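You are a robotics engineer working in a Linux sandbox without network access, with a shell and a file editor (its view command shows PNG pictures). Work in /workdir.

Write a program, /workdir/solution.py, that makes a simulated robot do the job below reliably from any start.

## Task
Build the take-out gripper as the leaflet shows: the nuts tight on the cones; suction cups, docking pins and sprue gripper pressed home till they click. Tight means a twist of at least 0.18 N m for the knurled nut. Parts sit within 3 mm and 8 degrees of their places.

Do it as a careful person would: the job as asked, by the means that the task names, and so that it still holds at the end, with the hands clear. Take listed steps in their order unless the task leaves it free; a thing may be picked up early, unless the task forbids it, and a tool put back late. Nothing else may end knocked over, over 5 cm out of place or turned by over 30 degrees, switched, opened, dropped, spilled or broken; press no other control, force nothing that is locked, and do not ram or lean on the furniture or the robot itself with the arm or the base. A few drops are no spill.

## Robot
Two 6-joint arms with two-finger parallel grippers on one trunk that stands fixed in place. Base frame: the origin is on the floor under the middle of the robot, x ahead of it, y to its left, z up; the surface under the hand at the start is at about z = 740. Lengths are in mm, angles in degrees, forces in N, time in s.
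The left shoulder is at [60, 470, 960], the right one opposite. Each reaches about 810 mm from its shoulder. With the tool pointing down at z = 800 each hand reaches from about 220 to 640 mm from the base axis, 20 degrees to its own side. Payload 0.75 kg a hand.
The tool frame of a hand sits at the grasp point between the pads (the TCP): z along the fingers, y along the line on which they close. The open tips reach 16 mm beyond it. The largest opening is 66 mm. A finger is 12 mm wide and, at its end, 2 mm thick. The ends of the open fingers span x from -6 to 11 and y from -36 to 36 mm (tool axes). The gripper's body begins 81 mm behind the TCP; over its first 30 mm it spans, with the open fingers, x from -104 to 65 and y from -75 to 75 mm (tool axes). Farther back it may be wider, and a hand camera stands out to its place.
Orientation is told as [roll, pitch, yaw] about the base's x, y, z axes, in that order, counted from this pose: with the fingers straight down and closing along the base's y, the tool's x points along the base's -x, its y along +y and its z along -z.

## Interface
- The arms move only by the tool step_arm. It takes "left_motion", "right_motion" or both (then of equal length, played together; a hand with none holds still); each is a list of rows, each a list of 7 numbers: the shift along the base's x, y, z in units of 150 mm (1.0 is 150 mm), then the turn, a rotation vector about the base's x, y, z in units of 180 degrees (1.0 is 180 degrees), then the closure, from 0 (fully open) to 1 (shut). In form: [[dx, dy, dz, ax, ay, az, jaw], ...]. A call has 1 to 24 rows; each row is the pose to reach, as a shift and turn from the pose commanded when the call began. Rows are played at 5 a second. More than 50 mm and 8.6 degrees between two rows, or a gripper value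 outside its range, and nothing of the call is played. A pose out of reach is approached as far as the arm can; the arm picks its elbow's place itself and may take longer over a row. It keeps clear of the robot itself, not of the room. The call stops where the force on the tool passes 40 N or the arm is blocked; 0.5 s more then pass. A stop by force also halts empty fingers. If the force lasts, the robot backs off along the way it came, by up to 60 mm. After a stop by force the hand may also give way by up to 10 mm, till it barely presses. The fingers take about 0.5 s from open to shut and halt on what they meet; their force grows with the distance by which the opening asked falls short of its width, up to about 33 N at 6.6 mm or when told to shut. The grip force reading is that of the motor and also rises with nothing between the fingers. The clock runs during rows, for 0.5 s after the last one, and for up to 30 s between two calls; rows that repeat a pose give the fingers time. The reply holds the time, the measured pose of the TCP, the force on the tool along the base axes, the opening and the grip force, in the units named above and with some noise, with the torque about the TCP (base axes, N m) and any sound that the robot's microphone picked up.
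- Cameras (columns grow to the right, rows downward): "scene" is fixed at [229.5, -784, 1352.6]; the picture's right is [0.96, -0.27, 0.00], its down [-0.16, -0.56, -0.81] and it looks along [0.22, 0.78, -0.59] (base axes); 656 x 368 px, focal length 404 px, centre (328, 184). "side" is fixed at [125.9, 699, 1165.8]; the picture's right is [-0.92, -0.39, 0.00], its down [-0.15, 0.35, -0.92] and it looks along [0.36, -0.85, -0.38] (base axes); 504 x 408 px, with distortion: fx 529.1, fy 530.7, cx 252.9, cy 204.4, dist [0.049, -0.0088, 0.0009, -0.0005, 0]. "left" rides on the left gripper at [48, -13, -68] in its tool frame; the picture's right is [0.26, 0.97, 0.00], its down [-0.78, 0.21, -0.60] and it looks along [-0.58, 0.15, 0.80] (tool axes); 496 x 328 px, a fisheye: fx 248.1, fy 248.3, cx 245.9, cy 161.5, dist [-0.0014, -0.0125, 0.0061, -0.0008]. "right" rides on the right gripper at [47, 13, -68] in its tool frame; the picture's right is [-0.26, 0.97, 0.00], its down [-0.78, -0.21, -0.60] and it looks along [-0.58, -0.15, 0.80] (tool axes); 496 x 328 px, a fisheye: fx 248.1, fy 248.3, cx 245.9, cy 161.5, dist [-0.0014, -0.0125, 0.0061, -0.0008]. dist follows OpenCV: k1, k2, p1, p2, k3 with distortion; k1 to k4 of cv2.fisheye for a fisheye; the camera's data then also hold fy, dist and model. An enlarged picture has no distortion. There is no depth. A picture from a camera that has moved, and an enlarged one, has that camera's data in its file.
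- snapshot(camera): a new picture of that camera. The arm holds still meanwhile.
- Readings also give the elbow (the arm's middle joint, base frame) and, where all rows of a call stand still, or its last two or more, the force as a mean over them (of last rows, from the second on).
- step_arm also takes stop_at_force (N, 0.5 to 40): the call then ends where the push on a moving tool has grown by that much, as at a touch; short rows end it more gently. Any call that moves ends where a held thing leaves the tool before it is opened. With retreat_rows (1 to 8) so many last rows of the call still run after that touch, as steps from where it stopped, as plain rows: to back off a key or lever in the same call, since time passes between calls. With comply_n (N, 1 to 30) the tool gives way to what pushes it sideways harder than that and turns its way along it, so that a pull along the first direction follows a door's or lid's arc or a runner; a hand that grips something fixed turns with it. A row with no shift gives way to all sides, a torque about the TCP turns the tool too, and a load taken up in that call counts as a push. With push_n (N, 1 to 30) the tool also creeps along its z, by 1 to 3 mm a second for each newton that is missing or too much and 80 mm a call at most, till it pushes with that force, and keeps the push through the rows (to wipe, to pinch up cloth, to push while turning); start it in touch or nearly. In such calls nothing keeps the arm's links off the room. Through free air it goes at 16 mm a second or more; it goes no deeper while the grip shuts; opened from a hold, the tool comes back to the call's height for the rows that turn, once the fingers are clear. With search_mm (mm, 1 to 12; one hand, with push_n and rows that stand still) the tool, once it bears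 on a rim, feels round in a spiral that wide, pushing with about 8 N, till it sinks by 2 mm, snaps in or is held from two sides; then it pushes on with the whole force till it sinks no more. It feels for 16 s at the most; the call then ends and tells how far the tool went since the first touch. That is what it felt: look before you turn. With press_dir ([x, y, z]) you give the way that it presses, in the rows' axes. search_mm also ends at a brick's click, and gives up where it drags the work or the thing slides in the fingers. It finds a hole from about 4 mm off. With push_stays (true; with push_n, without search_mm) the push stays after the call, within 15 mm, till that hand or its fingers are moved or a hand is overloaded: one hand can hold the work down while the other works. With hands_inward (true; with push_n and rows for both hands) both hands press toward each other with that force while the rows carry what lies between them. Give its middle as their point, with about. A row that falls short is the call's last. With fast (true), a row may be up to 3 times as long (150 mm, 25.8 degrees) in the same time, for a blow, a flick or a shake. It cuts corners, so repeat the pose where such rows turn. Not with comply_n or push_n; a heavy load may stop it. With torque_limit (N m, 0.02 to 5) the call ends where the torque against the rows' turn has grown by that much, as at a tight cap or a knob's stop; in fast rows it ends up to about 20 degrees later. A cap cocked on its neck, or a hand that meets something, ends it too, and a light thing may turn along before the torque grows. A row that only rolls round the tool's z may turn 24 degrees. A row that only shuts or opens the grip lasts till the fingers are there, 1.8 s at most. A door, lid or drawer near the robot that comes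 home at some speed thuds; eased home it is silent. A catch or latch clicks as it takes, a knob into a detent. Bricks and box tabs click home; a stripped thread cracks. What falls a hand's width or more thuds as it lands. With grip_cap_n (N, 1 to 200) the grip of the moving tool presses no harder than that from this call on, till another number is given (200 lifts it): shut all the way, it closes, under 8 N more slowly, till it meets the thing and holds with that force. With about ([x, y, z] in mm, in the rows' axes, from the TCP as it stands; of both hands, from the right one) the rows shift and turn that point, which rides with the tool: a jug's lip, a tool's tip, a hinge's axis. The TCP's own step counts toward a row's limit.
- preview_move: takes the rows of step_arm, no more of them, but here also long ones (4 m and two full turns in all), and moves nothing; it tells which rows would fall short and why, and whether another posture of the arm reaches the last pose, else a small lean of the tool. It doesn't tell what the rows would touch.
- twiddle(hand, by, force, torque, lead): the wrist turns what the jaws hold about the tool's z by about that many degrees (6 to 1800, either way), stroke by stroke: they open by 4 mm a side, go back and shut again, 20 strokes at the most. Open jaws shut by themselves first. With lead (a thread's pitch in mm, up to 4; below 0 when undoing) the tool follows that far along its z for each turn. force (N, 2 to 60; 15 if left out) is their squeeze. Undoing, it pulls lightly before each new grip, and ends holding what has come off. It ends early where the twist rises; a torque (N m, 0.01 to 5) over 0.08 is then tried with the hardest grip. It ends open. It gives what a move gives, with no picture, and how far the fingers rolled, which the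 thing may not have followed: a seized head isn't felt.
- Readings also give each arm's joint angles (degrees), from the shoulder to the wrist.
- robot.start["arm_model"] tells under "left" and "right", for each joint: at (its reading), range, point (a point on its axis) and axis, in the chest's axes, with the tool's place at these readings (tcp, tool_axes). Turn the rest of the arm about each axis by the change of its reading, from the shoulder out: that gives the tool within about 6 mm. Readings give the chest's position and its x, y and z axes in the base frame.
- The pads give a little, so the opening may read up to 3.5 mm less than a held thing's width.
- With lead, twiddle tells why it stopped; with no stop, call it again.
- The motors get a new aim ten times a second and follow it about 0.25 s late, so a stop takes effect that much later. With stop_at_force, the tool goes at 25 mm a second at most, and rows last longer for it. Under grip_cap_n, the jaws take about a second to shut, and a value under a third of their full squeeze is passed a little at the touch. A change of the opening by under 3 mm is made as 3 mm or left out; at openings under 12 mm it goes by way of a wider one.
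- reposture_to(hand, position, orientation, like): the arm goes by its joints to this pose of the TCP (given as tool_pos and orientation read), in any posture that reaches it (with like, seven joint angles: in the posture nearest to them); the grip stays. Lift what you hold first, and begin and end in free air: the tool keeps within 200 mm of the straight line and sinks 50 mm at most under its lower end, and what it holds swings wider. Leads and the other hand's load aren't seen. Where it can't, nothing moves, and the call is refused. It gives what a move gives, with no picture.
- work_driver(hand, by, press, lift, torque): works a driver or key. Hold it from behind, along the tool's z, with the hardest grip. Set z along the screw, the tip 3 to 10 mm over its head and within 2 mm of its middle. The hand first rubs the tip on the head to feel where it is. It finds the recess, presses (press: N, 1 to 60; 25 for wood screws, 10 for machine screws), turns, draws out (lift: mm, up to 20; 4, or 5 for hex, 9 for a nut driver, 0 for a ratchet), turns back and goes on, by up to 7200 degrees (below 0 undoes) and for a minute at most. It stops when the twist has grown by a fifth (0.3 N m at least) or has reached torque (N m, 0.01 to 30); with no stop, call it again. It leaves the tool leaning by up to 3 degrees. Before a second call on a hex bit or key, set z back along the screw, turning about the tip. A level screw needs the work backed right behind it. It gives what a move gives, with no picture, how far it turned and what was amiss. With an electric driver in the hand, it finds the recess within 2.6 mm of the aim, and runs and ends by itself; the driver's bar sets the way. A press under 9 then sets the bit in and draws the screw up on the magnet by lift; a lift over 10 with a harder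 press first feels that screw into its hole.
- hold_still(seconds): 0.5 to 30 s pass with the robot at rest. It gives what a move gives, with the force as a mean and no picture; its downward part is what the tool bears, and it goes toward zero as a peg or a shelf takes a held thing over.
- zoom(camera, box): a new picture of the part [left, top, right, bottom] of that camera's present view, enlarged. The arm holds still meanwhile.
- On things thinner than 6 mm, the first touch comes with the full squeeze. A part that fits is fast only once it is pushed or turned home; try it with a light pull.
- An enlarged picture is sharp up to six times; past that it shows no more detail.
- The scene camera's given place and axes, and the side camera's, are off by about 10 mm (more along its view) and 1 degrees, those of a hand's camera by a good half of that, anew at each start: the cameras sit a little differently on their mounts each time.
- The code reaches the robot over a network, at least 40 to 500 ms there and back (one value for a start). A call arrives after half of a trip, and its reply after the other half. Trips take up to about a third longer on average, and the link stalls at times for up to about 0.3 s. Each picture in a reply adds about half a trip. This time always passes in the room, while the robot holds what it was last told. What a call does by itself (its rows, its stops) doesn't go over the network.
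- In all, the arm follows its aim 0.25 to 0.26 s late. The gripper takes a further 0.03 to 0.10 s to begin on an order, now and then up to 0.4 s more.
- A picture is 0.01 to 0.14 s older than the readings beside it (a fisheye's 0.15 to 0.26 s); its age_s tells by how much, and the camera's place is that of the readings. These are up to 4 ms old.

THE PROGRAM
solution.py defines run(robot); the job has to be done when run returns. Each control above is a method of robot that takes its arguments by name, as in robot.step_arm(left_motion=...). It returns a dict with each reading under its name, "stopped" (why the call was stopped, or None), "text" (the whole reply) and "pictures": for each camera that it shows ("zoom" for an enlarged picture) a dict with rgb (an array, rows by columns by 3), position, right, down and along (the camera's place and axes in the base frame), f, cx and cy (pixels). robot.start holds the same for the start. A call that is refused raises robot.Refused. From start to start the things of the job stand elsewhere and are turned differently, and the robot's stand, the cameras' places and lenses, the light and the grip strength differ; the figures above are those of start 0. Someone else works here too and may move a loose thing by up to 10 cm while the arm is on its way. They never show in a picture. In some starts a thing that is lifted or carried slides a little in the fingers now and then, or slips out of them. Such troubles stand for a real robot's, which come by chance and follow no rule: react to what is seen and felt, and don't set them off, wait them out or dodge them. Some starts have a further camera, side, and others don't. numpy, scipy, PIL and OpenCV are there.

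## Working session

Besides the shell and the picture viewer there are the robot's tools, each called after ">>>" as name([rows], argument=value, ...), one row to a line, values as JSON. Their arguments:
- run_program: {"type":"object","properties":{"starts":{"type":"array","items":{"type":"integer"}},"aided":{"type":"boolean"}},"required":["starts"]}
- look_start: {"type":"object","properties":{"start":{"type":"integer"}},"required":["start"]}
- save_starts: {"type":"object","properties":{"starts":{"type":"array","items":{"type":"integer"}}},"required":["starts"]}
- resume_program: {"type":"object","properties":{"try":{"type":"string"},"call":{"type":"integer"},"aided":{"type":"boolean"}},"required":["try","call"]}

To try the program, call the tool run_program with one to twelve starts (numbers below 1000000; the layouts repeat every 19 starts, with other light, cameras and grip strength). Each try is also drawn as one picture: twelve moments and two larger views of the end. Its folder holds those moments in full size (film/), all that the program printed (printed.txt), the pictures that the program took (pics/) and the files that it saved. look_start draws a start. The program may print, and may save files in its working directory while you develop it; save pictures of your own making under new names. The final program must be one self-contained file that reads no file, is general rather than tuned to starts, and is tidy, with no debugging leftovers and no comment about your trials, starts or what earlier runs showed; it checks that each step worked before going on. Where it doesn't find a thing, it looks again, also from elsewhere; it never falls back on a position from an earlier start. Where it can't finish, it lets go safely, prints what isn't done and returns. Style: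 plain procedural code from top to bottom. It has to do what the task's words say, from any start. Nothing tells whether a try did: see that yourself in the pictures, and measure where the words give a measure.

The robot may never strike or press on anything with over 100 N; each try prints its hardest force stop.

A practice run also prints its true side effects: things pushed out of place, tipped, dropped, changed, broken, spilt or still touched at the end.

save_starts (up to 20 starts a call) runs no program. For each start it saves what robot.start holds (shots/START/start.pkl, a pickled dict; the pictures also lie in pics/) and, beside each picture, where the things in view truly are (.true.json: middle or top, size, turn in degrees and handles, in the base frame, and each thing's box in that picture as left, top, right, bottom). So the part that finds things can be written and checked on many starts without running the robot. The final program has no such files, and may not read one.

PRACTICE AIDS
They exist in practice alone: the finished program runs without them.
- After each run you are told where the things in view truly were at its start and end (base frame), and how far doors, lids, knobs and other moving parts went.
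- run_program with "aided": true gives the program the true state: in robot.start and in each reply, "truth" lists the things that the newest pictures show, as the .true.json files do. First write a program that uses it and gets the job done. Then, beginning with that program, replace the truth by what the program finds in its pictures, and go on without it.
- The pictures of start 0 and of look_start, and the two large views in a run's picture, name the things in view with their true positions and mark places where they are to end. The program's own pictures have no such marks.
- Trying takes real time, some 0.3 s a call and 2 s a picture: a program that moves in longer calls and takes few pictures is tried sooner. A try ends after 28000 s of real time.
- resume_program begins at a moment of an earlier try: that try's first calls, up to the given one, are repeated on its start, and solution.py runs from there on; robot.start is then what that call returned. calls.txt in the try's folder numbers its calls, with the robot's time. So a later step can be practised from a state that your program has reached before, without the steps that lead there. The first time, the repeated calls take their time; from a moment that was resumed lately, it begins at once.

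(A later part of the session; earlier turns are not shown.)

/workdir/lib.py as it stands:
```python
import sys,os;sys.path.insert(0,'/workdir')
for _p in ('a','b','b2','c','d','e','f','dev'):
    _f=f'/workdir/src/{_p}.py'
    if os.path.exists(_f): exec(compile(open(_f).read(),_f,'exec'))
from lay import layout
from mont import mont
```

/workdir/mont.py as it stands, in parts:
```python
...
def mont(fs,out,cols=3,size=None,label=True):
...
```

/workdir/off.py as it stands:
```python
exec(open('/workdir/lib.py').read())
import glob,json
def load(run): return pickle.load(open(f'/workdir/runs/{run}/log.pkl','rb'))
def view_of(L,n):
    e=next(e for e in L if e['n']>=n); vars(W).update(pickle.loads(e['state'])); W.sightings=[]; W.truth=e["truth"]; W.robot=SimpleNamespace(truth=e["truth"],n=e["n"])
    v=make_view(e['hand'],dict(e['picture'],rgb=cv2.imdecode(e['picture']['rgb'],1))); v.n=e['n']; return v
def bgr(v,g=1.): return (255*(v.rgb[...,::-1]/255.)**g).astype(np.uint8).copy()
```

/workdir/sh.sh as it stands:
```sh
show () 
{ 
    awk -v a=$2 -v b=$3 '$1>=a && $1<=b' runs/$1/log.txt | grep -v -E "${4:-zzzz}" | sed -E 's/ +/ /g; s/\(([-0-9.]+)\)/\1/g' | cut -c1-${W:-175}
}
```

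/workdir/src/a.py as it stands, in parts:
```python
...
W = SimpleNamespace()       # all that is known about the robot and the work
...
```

View /workdir/v/a.png

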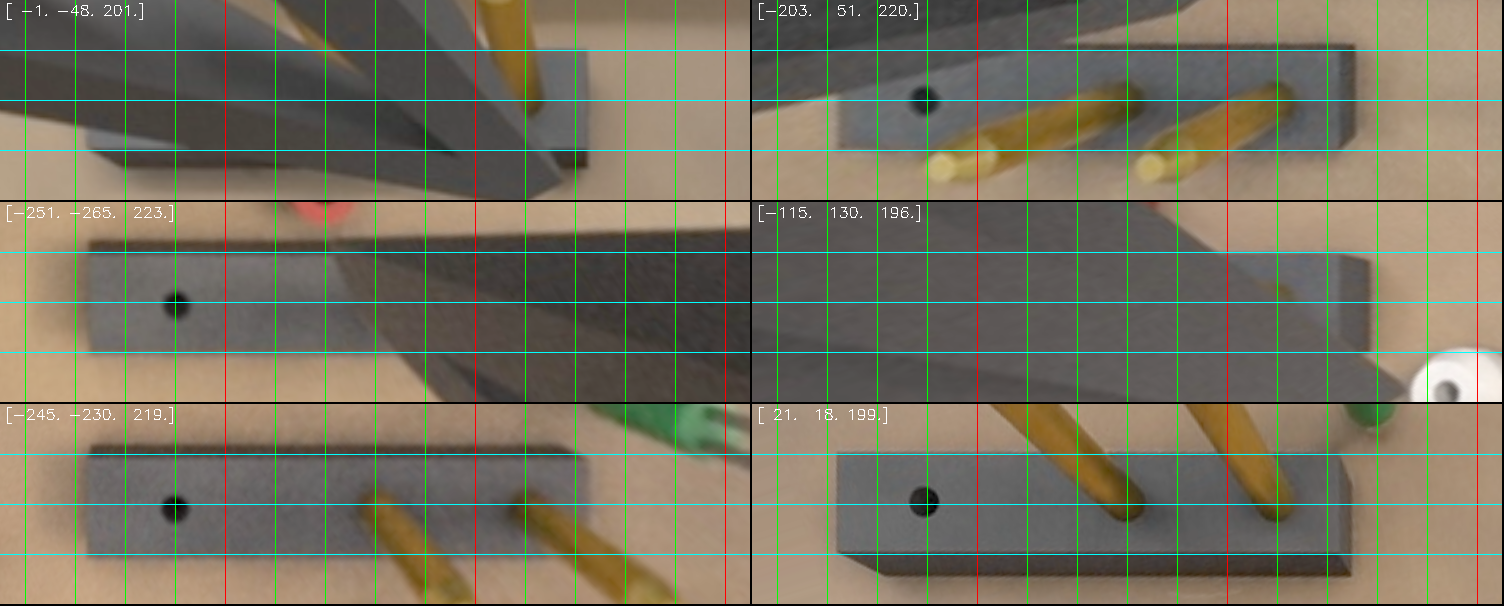

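```bash
cd /workdir; . ./sh.sh; echo == 95; show 022_start95 1222 1389 'steer|creep|plate|shot|down err|shut err' | awk '/entering/{n++; if(n%5!=1&&n%5!=0)next} /push/{m++; if(m%3!=0)next} {print}'; echo == 110; show 022_start110 1532 1552 'steer|creep'
```

```text
== 95
1222 1957 entering 1.1 err [ 0.6 -0.2 1.1] [-0.3, 0.8, 2.8] 1.5
1226 1968 entering 1.2 err [ 1. -1.8 1.2] [-0.1, -0.4, 4.8] 0
1231 1972 inhand pin [-24.7 2.3 43. ] (([-1.3, 0.9, -1.4]), ([-0.3, -1.3, -0.3]), 0.98, 113) None
1237 1978 aimed [ 0.6 -0.2 1.8]
1239 1980 entering 1.2 err [ 0.7 -0.1 1.2] [-0.1, -0.3, 1.3] 1.5
1243 1991 entering 1.1 err [ 0.5 -1.2 1.1] [-0.9, 0.9, 4.2] 0
1248 1995 inhand pin [-26. 3.2 41.5] (([-0.9, 0.4, -0.4]), ([-0.2, -0.7, -0.1]), 0.98, 114) None
1254 2001 aimed [-0.2 0.1 2.6]
1255 2002 entering 2.7 err [ 0.7 -0.3 2.7] [-2.3, 1.4, 0.9] 1.5
1259 2013 entering 0.8 err [ 1.4 -0. 0.8] [-0.5, -1.1, 2.8] 0
1264 2017 inhand pin [-26.9 3.5 41.1] (([-2.8, -0.2, 0. ]), ([ 0.2, -0.8, 0.1]), 0.95, 110) None
1272 2025 aimed [ 1.3 -0.4 2.6]
1274 2027 entering 2.4 err [ 0.6 -0.2 2.4] [-0.5, 0.5, -1.2] 1.5
1278 2038 entering -0.7 err [ 0.6 -2.6 -0.7] [2.3, -2.2, 3.1] 0
1283 2042 inhand pin [-29.8 3.3 41.1] (([-7.9, 0.1, -2.7]), ([ 0.2, -3.1, 0.1]), 0.88, 99) None
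1285 2045 inhand pin [-37.7 3.4 38.4] (([-0.4, -0.7, -1.1]), ([ 0.5, -0.9, 0.4]), 0.83, 99) None
1292 2053 aimed [ 0.6 -0.1 3.2]
1295 2056 entering -3.8 err [-1.9 0.3 -3.8] [-3.1, 2.1, 1.0] 1.5
1298 2059 sunk -4.1 err [ 0.2 -0.9 -4.1] [-4.4, 4.4, 7.8]
1303 2063 inhand pin [-38.1 2.7 37.3] (([ 1. , -0.2, -0.3]), ([-0.2, 0.6, -0.1]), 0.82, 99) None
1307 2067 aimed [0.4 0.4 2.4]
1316 2080 sunk -4.0 err [ 2.7 -1. -4. ] [-3.1, 3.5, 8.3]
1319 2082 TROUBLE the pin would not go into its place
1323 2089 inhand pin [-37.1 2.5 37. ] (([1.3, 0.2, 2.4]), ([-0.2, 4.5, -0. ]), 0.6, 71) None
1323 2089 INHAND other [-5.7 -0.3 -1.6] [ 0.5 -1.9 0.4] 0.87 ('TRUE', [450.0, 29.0, 854.0], -134.0, 26)
1327 2094 aimed [0.6 0. 4.2]
1331 2098 entering -6.1 err [-2.3 1.2 -5.6] [-6.2, 4.1, 0.7] 1.5
1334 2101 sunk -7.9 err [ 0.4 -0.4 -7.3] [-2.9, 2.7, 3.7]
1341 2109 in place pin (([-0.5, 0.2, 1.2]), 0.27, 34, 0.25) ('TRUE', [458.0, 30.0, 798.0], -32.0, 90)
1341 2109 confirm 1.0 0.28
1353 2122 push 4 52.9 [ 0.2 -3.4] err None F [-0.9 0.9 1. ] Tz -0.05 gap 0.0
1356 2125 in place pin (([ 0.5, -0.7, 1.1]), 0.54, 13, 0.54) ('TRUE', [458.0, 30.0, 798.0], -32.0, 90)
1356 2125 TROUBLE a pin would not click home
1373 2143 in place pin (([ 0.6, -0.5, -1.1]), 0.56, 9, 0.69) ('TRUE', [458.0, 30.0, 798.0], -32.0, 90)
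1373 2143 TROUBLE a pin would not click home
1388 2160 in place pin (([ 0.3, -0.3, 0.3]), 0.63, 19, 0.5) ('TRUE', [458.0, 30.0, 798.0], -32.0, 90)
1388 2160 CHECKPOINT pin
== 110
1532 2696 inspect pin [420.1 -91.2 745. ] (([ 1.4, -4.2, 0. ]), 0.34, 1.9, 1.0, 0.83, 0.25) ('TRUE', [421.0, -93.0, 787.0], -90.0, 5)
1546 2723 down err [ 0.1 -1.3 0.2] F [-1.4 0.5 0.8] Tz -0.04 gap 28.5
1547 2725 shut err [ 0.6 0.2 -0.4] F [-3.4 5.4 3.8] Tz 0.03 gap 14.9
1549 2726 !! [] stopped in row 5 (left hand): the held thing left the tool; the commanded pose is now the measured one
1549 2728 TROUBLE the left hand was stopped: stopped in row 5 (left hand): the held thing left the tool; the commanded pose is now the measured one
1550 2728 !! ['heard: thud, thud'] None
1550 2729 LOST pin [422.5 -96.8 793.1] 0.0
1551 2731 search right [422.5 -96.8 740. ] [('pin', 1)]
```

```bash
cd /workdir; . ./sh.sh; echo == 95; show 022_start95 1165 1222 'steer|creep|shot|entering|push'; echo == 110; show 022_start110 1500 1547 'steer|creep|push'; sed -n '1548,1551p' runs/022_start110/texts.txt | cut -c1-400; python3 - <<'EOF'
exec(open('off.py').read())
ims=[]
L=load('022_start95')
for n in (1200,1205,1231,1283,1323,1341,1388):
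    v=view_of(L,n); ims.append(bgr(v,.7)); print(v.n,[(t['centre'],t['tilt']) for t in W.truth if 'pin' in t['name']])
L=load('022_start110'); v=view_of(L,1532); ims.append(bgr(v,.7))
mont(ims,'v/a.png',4,380)
EOF
```

```text
== 95
1168 1878 aimed [ 0.2 0.1 11.6]
1178 1894 plate 82 93 [1.2 0.5 1.5] [-0.3 0.5 0.1]
1178 1894 inhand pin [ 2.2 0.6 52.4] (([ 0.1, -0. , -0.2]), ([ 0.1, -0.2, 0. ]), 0.78, 104) None
1181 1898 aimed [-0.2 0.3 4.3]
1188 1906 sunk -6.6 err [ 2.1 1.4 -6. ] [-1.3, -2.3, 8.2]
1191 1909 !! ['heard: snap'] None
1196 1916 in place pin (([0.6, 1.1, 2.7]), 0.89, 130, 0.63) ('TRUE', [456.0, -159.0, 819.0], -105.0, 2)
1196 1916 confirm 1.0 0.61
1196 1916 plan pin [ 318.8 -138.7 745. ] [0. 0. 1.] [ 0. 100. -13.] left score -3.3 shift None z [ 0.1 -0.4 -0.9] (([ 0., 100., -13.]), ([0., 0., 1.]))
1201 1928 inspect pin [ 319. -138.7 745. ] (([-0., 0., 0.]), 0.8, 1.6, 1.0, 0.84, 0.06) ('TRUE', [320.0, -140.0, 786.0], -90.0, 0)
1209 1939 down err [ 0.6 -0.4 0.3] F [-0.3 0.8 1.3] Tz -0.01 gap 27.7
1210 1940 shut err [ 0.4 -0.6 0.1] F [ 0.2 -1. 2.4] Tz 0.01 gap 14.9
1213 1943 inhand pin [-20. 0. 48.5] (([ 2. , 0.1, -1.7]), ([-0.5, 0.3, -0.2]), 0.87, 102) None
1216 1950 no plate (58, 60)
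1216 1950 inhand pin [-18. 0.1 46.9] (([-6.7, 2.2, -3.9]), ([-1.4, -6.2, -0.9]), 0.96, 113) None
1219 1954 aimed [-0.1 0. 3.8]
== 110
1500 2652 shut err [0.4 0.2 0.4] F [-0.1 1.4 4.2] Tz -0.06 gap 14.9
1503 2655 inhand pin [15.9 0. 52.5] (([0.9, 1.4, 0.5]), ([-0.2, 0.3, 0. ]), 0.9, 114) None
1505 2659 plate 97 101 [1.3 0.7 2.1] [-0.2 0.6 -0. ]
1505 2659 inhand pin [16.8 1.4 53. ] (([ 0.1, 0.1, -0.5]), ([-0. , -0.4, 0. ]), 0.87, 112) None
1510 2664 aimed [-0. -0.2 2.1]
1515 2670 entering -3.7 err [-0.8 0.6 -2.8] [-4.4, -2.6, 4.6] 1.5
1519 2674 sunk -7.1 err [ 1.3 2.2 -6.3] [-7.4, -3.8, 9.3]
1522 2676 !! ['heard: snap'] None
1527 2683 in place pin (([ 0. , -0. , -0.3]), 0.81, 118, 0.75) ('TRUE', [555.0, -110.0, 819.0], -85.0, 0)
1527 2683 confirm 1.0 0.75
1527 2683 plan pin [420.1 -91.2 745. ] [0. 0. 1.] [ 0. 100. -13.] left score -3.2 shift None z [ 0.1 -0.5 -0.8] (([ 0., 100., -13.]), ([0., 0., 1.]))
1532 2696 inspect pin [420.1 -91.2 745. ] (([ 1.4, -4.2, 0. ]), 0.34, 1.9, 1.0, 0.83, 0.25) ('TRUE', [421.0, -93.0, 787.0], -90.0, 5)
1546 2723 down err [ 0.1 -1.3 0.2] F [-1.4 0.5 0.8] Tz -0.04 gap 28.5
1547 2725 shut err [ 0.6 0.2 -0.4] F [-3.4 5.4 3.8] Tz 0.03 gap 14.9
1548 t=2725.8 step_arm {'left_motion': (3, [0.012, -0.047, 0.313, -0.014, -0.004, -0.001, 1.0])} stopped=None gap=14.9,27.9 | 
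1549 t=2727.6 step_arm {'left_motion': (5, [0.001, 0.001, 0.163, -0.001, 0.0, 0.001, 1.0])} stopped=stopped in row 5 (left hand): the held thing left the tool; the commanded pose is now the measured one gap=0.0,27.9 | stopped in row 5 (left hand): the held thing left the tool; the commanded pose is now the measured one
1550 t=2728.8 step_arm {'left_motion': (3, [0.0, 0.0, 0.0, 0.0, 0.0, 0.0, 1.0])} stopped=None gap=0.0,27.9 | heard: thud, thud
1551 t=2730.8 step_arm {'left_motion': (7, [0.036, -0.014, 0.409, -0.022, -0.02, 0.0, 1.0])} stopped=None gap=0.0,27.9 | 
1201 [([320.0, -140.0, 786.0], 0), ([456.0, -159.0, 819.0], 2)]
1213 [([320.0, -139.0, 828.0], 0), ([456.0, -159.0, 819.0], 2)]
1231 [([455.0, 37.0, 855.0], 7), ([456.0, -159.0, 819.0], 2)]
1283 [([452.0, 35.0, 855.0], 18), ([456.0, -159.0, 819.0], 2)]
1323 [([450.0, 29.0, 854.0], 26), ([456.0, -159.0, 819.0], 2)]
1341 [([458.0, 30.0, 798.0], 90), ([456.0, -159.0, 819.0], 2)]
1388 [([458.0, 30.0, 798.0], 90), ([456.0, -159.0, 819.0], 2)]
```

View /workdir/v/a.png

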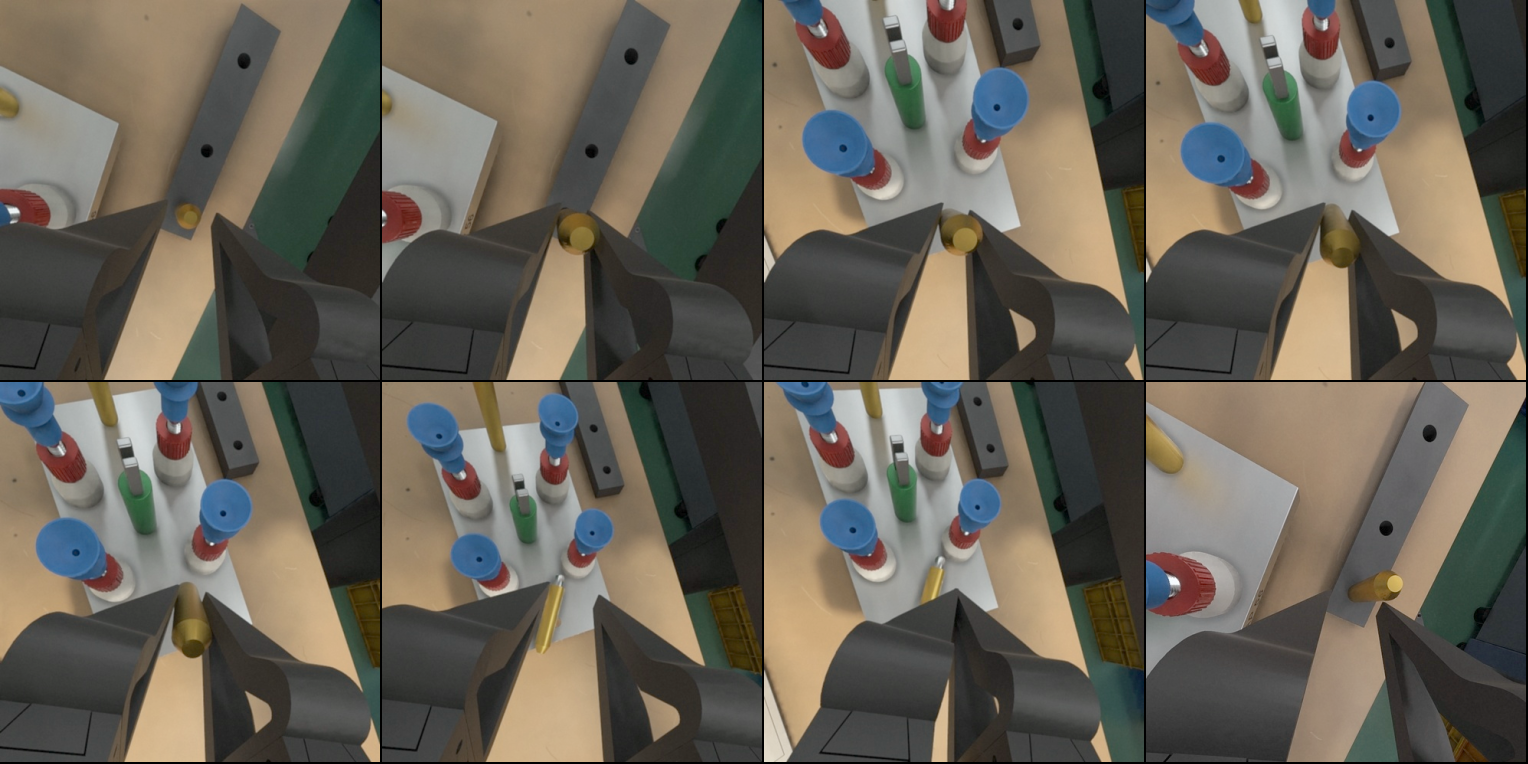

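```bash
cd /workdir; wc -l src/*.py; cat src/a.py
```

```text
   387 src/a.py
   271 src/b.py
   360 src/b2.py
   179 src/c.py
   340 src/d.py
    74 src/dev.py
   532 src/e.py
   137 src/f.py
    20 src/x1.py
    35 src/x2.py
    34 src/x3.py
    13 src/x4.py
    84 src/xlib.py
  2466 total
"""Builds the take-out gripper: cones, knurled nuts, sprue gripper, suction cups, docking pins.

Lengths are in mm and angles in radians.  Poses are true poses in the base frame: the arms'
readings are corrected by a model that is fitted to pictures of the base plate as the work goes on.
"""
from types import SimpleNamespace

import cv2
import numpy as np
from scipy.optimize import linear_sum_assignment
from scipy.spatial.transform import Rotation

rad = np.radians
UP = np.array([0.0, 0.0, 1.0])
HANDS = ("left", "right")

# The arms.
SHOULDER = {"left": np.array([60.0, 470.0, 960.0]), "right": np.array([60.0, -470.0, 960.0])}
UPPER_ARM, FOREARM, HAND_LENGTH, ELBOW_BEND = 305.94, 300.0, 199.7, np.arctan2(60, 300)
REACH, UTMOST_REACH = 593.0, 599.0
JOINT_LOW = rad([-170, -95, 15, -150, 12, -168])
JOINT_HIGH = rad([170, 70, 170, 150, 118, 168])
PLAY = rad([0.25, 0.70, 0.48, 0.25, 0.22, 0.35])      # how far friction lets each joint trail its command
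DEAD_BAND = rad([0.025, 0.025, 0.03, 0.08, 0.06, 0.15])
STIFFNESS = np.array([90.0, 260.0, 230.0, 25.0, 80.0, 10.0])      # N m per radian
WRIST = np.array([0, 0, 0, 1, 1, 0])      # the joints that swing the tool
FULL_OPENING = 66.0

# Spread of the error model: joint offsets, sag, camera mount (shift, turn), shoulder shift.
ARM_SPREAD = np.r_[[rad(2.5)] * 6, [rad(0.1)] * 2, [6.0] * 3, [rad(0.7)] * 3, [3.0] * 3]

W = SimpleNamespace()       # all that is known about the robot and the work


class Trouble(Exception):
    """A step did not work."""


# ---------------------------------------------------------------- geometry

def unit(v):
    return v / np.maximum(np.linalg.norm(v, axis=-1, keepdims=True), 1e-9)


def norm(v):
    return float(np.linalg.norm(v))


def turn(vector):
    return cv2.Rodrigues(np.asarray(vector, float))[0]


def turn_vector(R):
    return Rotation.from_matrix(R).as_rotvec()


def about_z(a):
    c, s = np.cos(a), np.sin(a)
    return np.array([[c, -s, 0], [s, c, 0], [0, 0, 1.0]])


def about_y(a):
    c, s = np.cos(a), np.sin(a)
    return np.array([[c, 0, s], [0, 1.0, 0], [-s, 0, c]])


def wrap(a, period=2 * np.pi):
    return (a + period / 2) % period - period / 2


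def bearing(hand, p):
    """Compass direction of a point as seen from a shoulder."""
    return np.arctan2(p[1] - SHOULDER[hand][1], p[0] - SHOULDER[hand][0])


def attitude(heading, tilt, flip=0):
    """Tool axes with the fingers leaning by tilt toward heading and closing along a level line."""
    return about_z(heading) @ about_y(np.pi - tilt) @ about_z(np.pi * flip)


# ---------------------------------------------------------------- kinematics

def chain(hand, q):
    """Tool pose, and the axis and a point of every joint."""
    R1 = about_z(q[0])
    R3 = R1 @ about_y(q[1] + q[2])
    R4 = R3 @ about_z(q[3])
    R = R4 @ about_y(q[4]) @ about_z(q[5])
    shoulder = SHOULDER[hand]
    elbow = shoulder + UPPER_ARM * (R1 @ about_y(q[1] + ELBOW_BEND))[:, 2]
    wrist = elbow + FOREARM * R3[:, 2]
    axes = np.array([UP, R1[:, 1], R1[:, 1], R3[:, 2], R4[:, 1], R[:, 2]])
    return wrist + HAND_LENGTH * R[:, 2], R, axes, np.array([shoulder, shoulder, elbow, wrist, wrist, wrist])


def forward(hand, q):
    return chain(hand, q)[:2]


def stretch(hand, p, R):
    """The distance from shoulder to wrist.  This and what follows take single poses or stacks of them."""
    return np.linalg.norm(p - HAND_LENGTH * R[..., 2] - SHOULDER[hand], axis=-1)


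def inverse(hand, p, R):
    x, y, z = (p - HAND_LENGTH * R[..., 2] - SHOULDER[hand]).T
    d = np.minimum(stretch(hand, p, R), UPPER_ARM + FOREARM - 1e-3)
    heading, slope = np.arctan2(y, x), np.arctan2(np.hypot(x, y), z)
    spare = UPPER_ARM ** 2 - FOREARM ** 2
    upper = slope - np.arccos(np.clip((d * d + spare) / (2 * UPPER_ARM * d), -1, 1))
    lower = slope + np.arccos(np.clip((d * d - spare) / (2 * FOREARM * d), -1, 1))
    c, s, cl, sl = np.cos(heading), np.sin(heading), np.cos(lower), np.sin(lower)
    M = np.einsum("ij...,...jk->ik...", [[c * cl, s * cl, -sl], [-s, c, 0 * c], [c * sl, s * sl, cl]], R)
    return np.array([heading, upper - ELBOW_BEND, lower - upper + ELBOW_BEND, np.arctan2(M[1, 2], M[0, 2]),
                     np.arccos(np.clip(M[2, 2], -1, 1)), np.arctan2(M[2, 1], -M[2, 0])]).T


def weight_torques(q):
    """Rough torque of the arm's own weight on shoulder and elbow, N m."""
    q = q.T
    upper, lower = q[1] + ELBOW_BEND, q[1] + q[2]
    hand = np.sin(lower) * np.cos(q[4]) + np.cos(lower) * np.sin(q[4]) * np.cos(q[3])
    elbow = 4.3 * np.sin(lower) + 0.9 * hand
    return np.array([6.9 * np.sin(upper) + elbow, elbow]).T


def joint_errors(hand, q):
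    model = W.arm[hand].model
    error = model[:6] + 0 * q
    error[..., 1:3] += model[6:8] * weight_torques(q)
    return error


def joints_for(hand, p, R):
    """The readings at which the tool truly has this pose."""
    q = inverse(hand, p - W.arm[hand].model[14:17], R)
    return q - joint_errors(hand, q)


def reachable(hand, p, R, reach=REACH):
    q = joints_for(hand, p, R)
    return (stretch(hand, p - W.arm[hand].model[14:17], R) < reach) & ((q > JOINT_LOW) & (q < JOINT_HIGH)).all(-1)


def true_pose(hand, q=None):
    q = W.arm[hand].q if q is None else q
    p, R = forward(hand, q + joint_errors(hand, q))
    return p + W.arm[hand].model[14:17], R


def true_camera(hand, q):
    arm = W.arm[hand]
    p, R = true_pose(hand, q)
    return p + R @ (arm.mount_p + arm.model[8:11]), R @ turn(arm.model[11:14]) @ arm.mount_R


# ---------------------------------------------------------------- moving

def call(control, **arguments):
    try:
        return getattr(W.robot, control)(**arguments)
    except W.robot.Refused as refusal:
        raise Trouble(f"{control} was refused: {refusal}")


def read_pose(reply, hand):
    R = Rotation.from_euler("xyz", reply[hand + "_orientation"], degrees=True).as_matrix()
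    return np.array(reply[hand + "_tool_pos"], float), R @ np.diag([-1.0, 1.0, -1.0])


def note_reply(reply):
    W.reply = reply
    for hand in HANDS:
        arm = W.arm[hand]
        arm.q = inverse(hand, *read_pose(reply, hand))
        arm.gap = reply[hand + "_finger_gap"]
        if arm.held:
            p, R = true_pose(hand)
            arm.held.foot, arm.held.R = p + R @ arm.grip.foot, R @ arm.grip.R
    W.clicked = W.clicked or any(line.startswith("heard") and "snap" in line for line in reply.get("text", "").split("\n"))


def rows_along(hand, commands, fast):
    """Poses along a line of joint commands, close enough together to be rows."""
    poses = []
    for q0, q1 in zip(commands, commands[1:]):
        for n in range(1, 200):
            part = [forward(hand, q0 + (q1 - q0) * k / n) for k in range(n + 1)]
            if all(norm(a[0] - b[0]) < 46 and np.trace(a[1] @ b[1].T) > 1 + 2 * np.cos(rad(24 if fast else 8.3))
                   for a, b in zip(part, part[1:])):
                break
        poses += part[1:]
    return poses


def play_poses(hand, poses, origin, **options):
    arm = W.arm[hand]
    rows = [[float(x) for x in (*((p - origin[0]) / 150), *(turn_vector(R @ origin[1].T) / np.pi), arm.jaw)]
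            for p, R in poses]
    note_reply(call("step_arm", **{hand + "_motion": rows}, **{name: value for name, value in options.items() if value}))
    return W.reply


def learn_friction(arm, before, way):
    """Each joint rests at its command less a bias and, against the way it came, its play; track both."""
    swept = np.abs(arm.q - before)
    arm.doubt[:, 0, 0] += (0.015 * swept[:3].sum() + rad(0.03)) ** 2
    arm.doubt[:, 1, 1] += rad(0.015) ** 2
    lag = arm.command - arm.q
    for j in range(6):
        h = np.array([1.0, way[j]])
        surprise = lag[j] - h @ arm.friction[j]
        if way[j] and (swept[j] > rad(0.1) or surprise * way[j] > rad(0.15)):
            noise = rad(0.2 if swept[j] > rad(4) else 0.09) ** 2
            gain = arm.doubt[j] @ h / (h @ arm.doubt[j] @ h + noise)
            arm.friction[j] += gain * surprise
            arm.doubt[j] -= np.outer(gain, h @ arm.doubt[j])
    arm.friction[:, 1] = np.clip(arm.friction[:, 1], 0.4 * PLAY, 2 * PLAY)


def resync(arm):
    """After a stop the commanded pose is the measured one."""
    arm.command, arm.push = arm.q.copy(), 0.0
    arm.doubt[:, 0, 0] += rad(0.45) ** 2


def give_under_push(hand, q):
    """How far the joints give for each newton with which the tool pushes straight down."""
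    p, _, axes, pivots = chain(hand, q)
    return -np.cross(axes, p - pivots)[:, 2] / 1000 / STIFFNESS


def play_commands(hand, commands, rest, **options):
    """Send the joints' commands along a line, and hold the last for so many rows more."""
    arm = W.arm[hand]
    poses = rows_along(hand, [arm.command] + commands, options.get("fast"))
    poses += poses[-1:] * rest
    origin = forward(hand, arm.command)
    for first in range(0, len(poses), 24):
        reply = play_poses(hand, poses[first:first + 24], origin, **options)
        if reply["stopped"] or "out of reach" in reply["text"]:
            resync(arm)
            raise Trouble(f"the {hand} hand was stopped: {reply['stopped'] or 'out of reach'}")
        origin = poses[first:first + 24][-1]
    arm.command = commands[-1]


def drive(hand, path, rest=0, free=True, push=0.0, **options):
    """Take the joints' readings along a path, leading each joint by its friction and by a downward push."""
    arm = W.arm[hand]
    before, q, way, commands = arm.q, arm.q, np.zeros(6), []
    plain = arm.command - arm.push * give_under_push(hand, arm.q)
    for target, force in zip(path, np.linspace(arm.push, push, len(path) + 1)[1:]):
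        moving = np.abs(target - q) > DEAD_BAND
        way, q = np.where(moving, np.sign(target - q), way), np.where(moving, target, q)
        plain = np.where(moving, q + arm.friction[:, 0] + way * arm.friction[:, 1], plain)
        commands.append(plain + force * give_under_push(hand, q))
    play_commands(hand, commands, rest, **options)
    arm.push = push
    DRIVES.append((W.robot.n, hand, before, np.array(commands), path[-1], arm.q, way, free, push, arm.friction.copy(), rest, bool(arm.held)))  #D
    if free:
        learn_friction(arm, before, way)


def straight(hand, p, R, step=25.0):
    """Joint readings along the straight line from where the tool is to a pose."""
    p0, R0 = true_pose(hand)
    swing = turn_vector(R @ R0.T)
    n = int(max(norm(p - p0) / step, norm(swing) / rad(6))) + 1
    return [joints_for(hand, p0 + (p - p0) * k / n, turn(swing * k / n) @ R0) for k in range(1, n + 1)]


def glide(hand, p, R, step=25.0, **options):
    drive(hand, straight(hand, p, R, step), **options)


def settle(hand, p, R, tolerance=0.5, tries=4):
    """Correct the tool's pose till it is within the tolerance."""
    for _ in range(tries):
        here, axes = true_pose(hand)
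        if norm(here - p) < tolerance and norm(turn_vector(axes @ R.T)) < rad(0.8):
            break
        drive(hand, [joints_for(hand, p, R)], rest=1)


def tool_point(hand, point):
    p, R = true_pose(hand)
    return p + R @ point


def levers(hand, point):
    """How a point of the tool moves with each joint."""
    q = W.arm[hand].q
    p, R, axes, pivots = chain(hand, q + joint_errors(hand, q))
    return np.cross(axes, p + R @ point - pivots).T


def fine_step(hand, point, shift):
    """Turns of shoulder and wrist that shift a point of the tool; friction holds the other joints still."""
    J = levers(hand, point) * (0, 1, 0, 1, 1, 0)
    return np.linalg.solve(J.T @ J + 100 * np.eye(6), J.T @ shift)


def nudge(hand, point, shift, push=0.0):
    """Shift a point of the tool a little, and add to its downward push; the shoulder never turns back."""
    arm, step = W.arm[hand], fine_step(hand, point, shift)
    step[1] = max(step[1], 0.0)
    play_commands(hand, [arm.command + step + push * give_under_push(hand, arm.q)], 2 if push else 1)


def creep(hand, point, goal, stride=4.0, force=5.0):
    """Lower a point of the tool to a goal step by step; False if something holds it up with about this force."""
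    behind = 0.0
    for _ in range(25):
        miss = goal - tool_point(hand, point)
        if miss[2] > -0.7:
            break
        drop = min(-miss[2] + 0.3, stride)
        nudge(hand, point, np.r_[0.7 * miss[:2], -drop])
        sunk = goal[2] - miss[2] - tool_point(hand, point)[2]
        log('      creep', miss, '%.1f' % sunk, np.degrees(W.arm[hand].command - W.arm[hand].q) * 10)  #D
        behind = 0.0 if sunk > 0.6 * drop else behind + drop - sunk
        if behind * 1000 * STIFFNESS[1] / levers(hand, point)[2, 1] ** 2 > force:
            return False
    return True


def steer(hand, point, goal, tolerance):
    """Turn the wrist till a point of the tool is over a goal; it sticks and jumps, so this may take a few tries."""
    for _ in range(6):
        miss = goal - tool_point(hand, point)
        log('      steer', miss)  #D
        if norm(miss[:2]) < tolerance or miss[2] > -1.0:
            return
        nudge(hand, point, miss * (0.8, 0.8, 0))


def stir(hand, point, goal, radius, drop):
    """Swing a point of the tool once round a small circle about a goal while its command sinks."""
    miss = goal - tool_point(hand, point)
    centre = W.arm[hand].command + fine_step(hand, point, np.r_[0.7 * miss[:2], -drop])
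    ring = [centre + WRIST * fine_step(hand, point, shift) for shift in circle(0 * UP, radius, 8)[0]]
    play_commands(hand, ring + ring[:1] + [centre], 1)


def relax(hand):
    """Command the joints to where they are, so that the tool presses on nothing."""
    arm = W.arm[hand]
    arm.push = 0.0
    play_commands(hand, [arm.q + arm.friction[:, 0]], 1)


def order_opening(hand, opening):
    """The fingers go to this opening during the next move."""
    W.arm[hand].jaw = float(np.clip(1 - opening / FULL_OPENING, 0, 1))


def set_opening(hand, opening):
    order_opening(hand, opening)
    pose = forward(hand, W.arm[hand].command)
    if play_poses(hand, [pose] * 3, pose)["stopped"]:
        resync(W.arm[hand])


def take_over(hand):
    """Make the pose that the arm is commanded to hold equal to the one that it reports."""
    arm = W.arm[hand]
    p, R = forward(hand, arm.q)
    angles = Rotation.from_matrix(R @ np.diag([-1.0, 1.0, -1.0])).as_euler("xyz", degrees=True)
    arm.command = arm.q.copy()
    note_reply(call("reposture_to", hand=hand, position=p.tolist(), orientation=angles.tolist(),
                    like=W.reply[hand + "_joint angles"]))


def begin(robot):
    W.robot, W.arm, W.sightings, W.parts, W.places, W.clicked = robot, {}, [], [], list_places(), False
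    W.last_seen, W.vain_searches = {}, 0
    W.plate, W.leaflet = np.array([455.0, 0.0, PLATE_Z, 0.0]), np.array([800.0, 0.0, 0.0])
    for hand in HANDS:
        p, R = read_pose(robot.start, hand)
        picture = robot.start["pictures"][hand]
        W.arm[hand] = SimpleNamespace(model=np.zeros(len(ARM_SPREAD)), command=inverse(hand, p, R), push=0.0, jaw=0.0,
                                      held=None, grip=None, at_place=None, failures=0,
                                      friction=np.column_stack([0 * PLAY, PLAY]),
                                      doubt=np.array([np.diag([rad(0.5), 0.25 * play]) ** 2 for play in PLAY]),
                                      mount_p=R.T @ (picture["position"] - p), mount_R=R.T @ picture_axes(picture))
    note_reply(robot.start)
```

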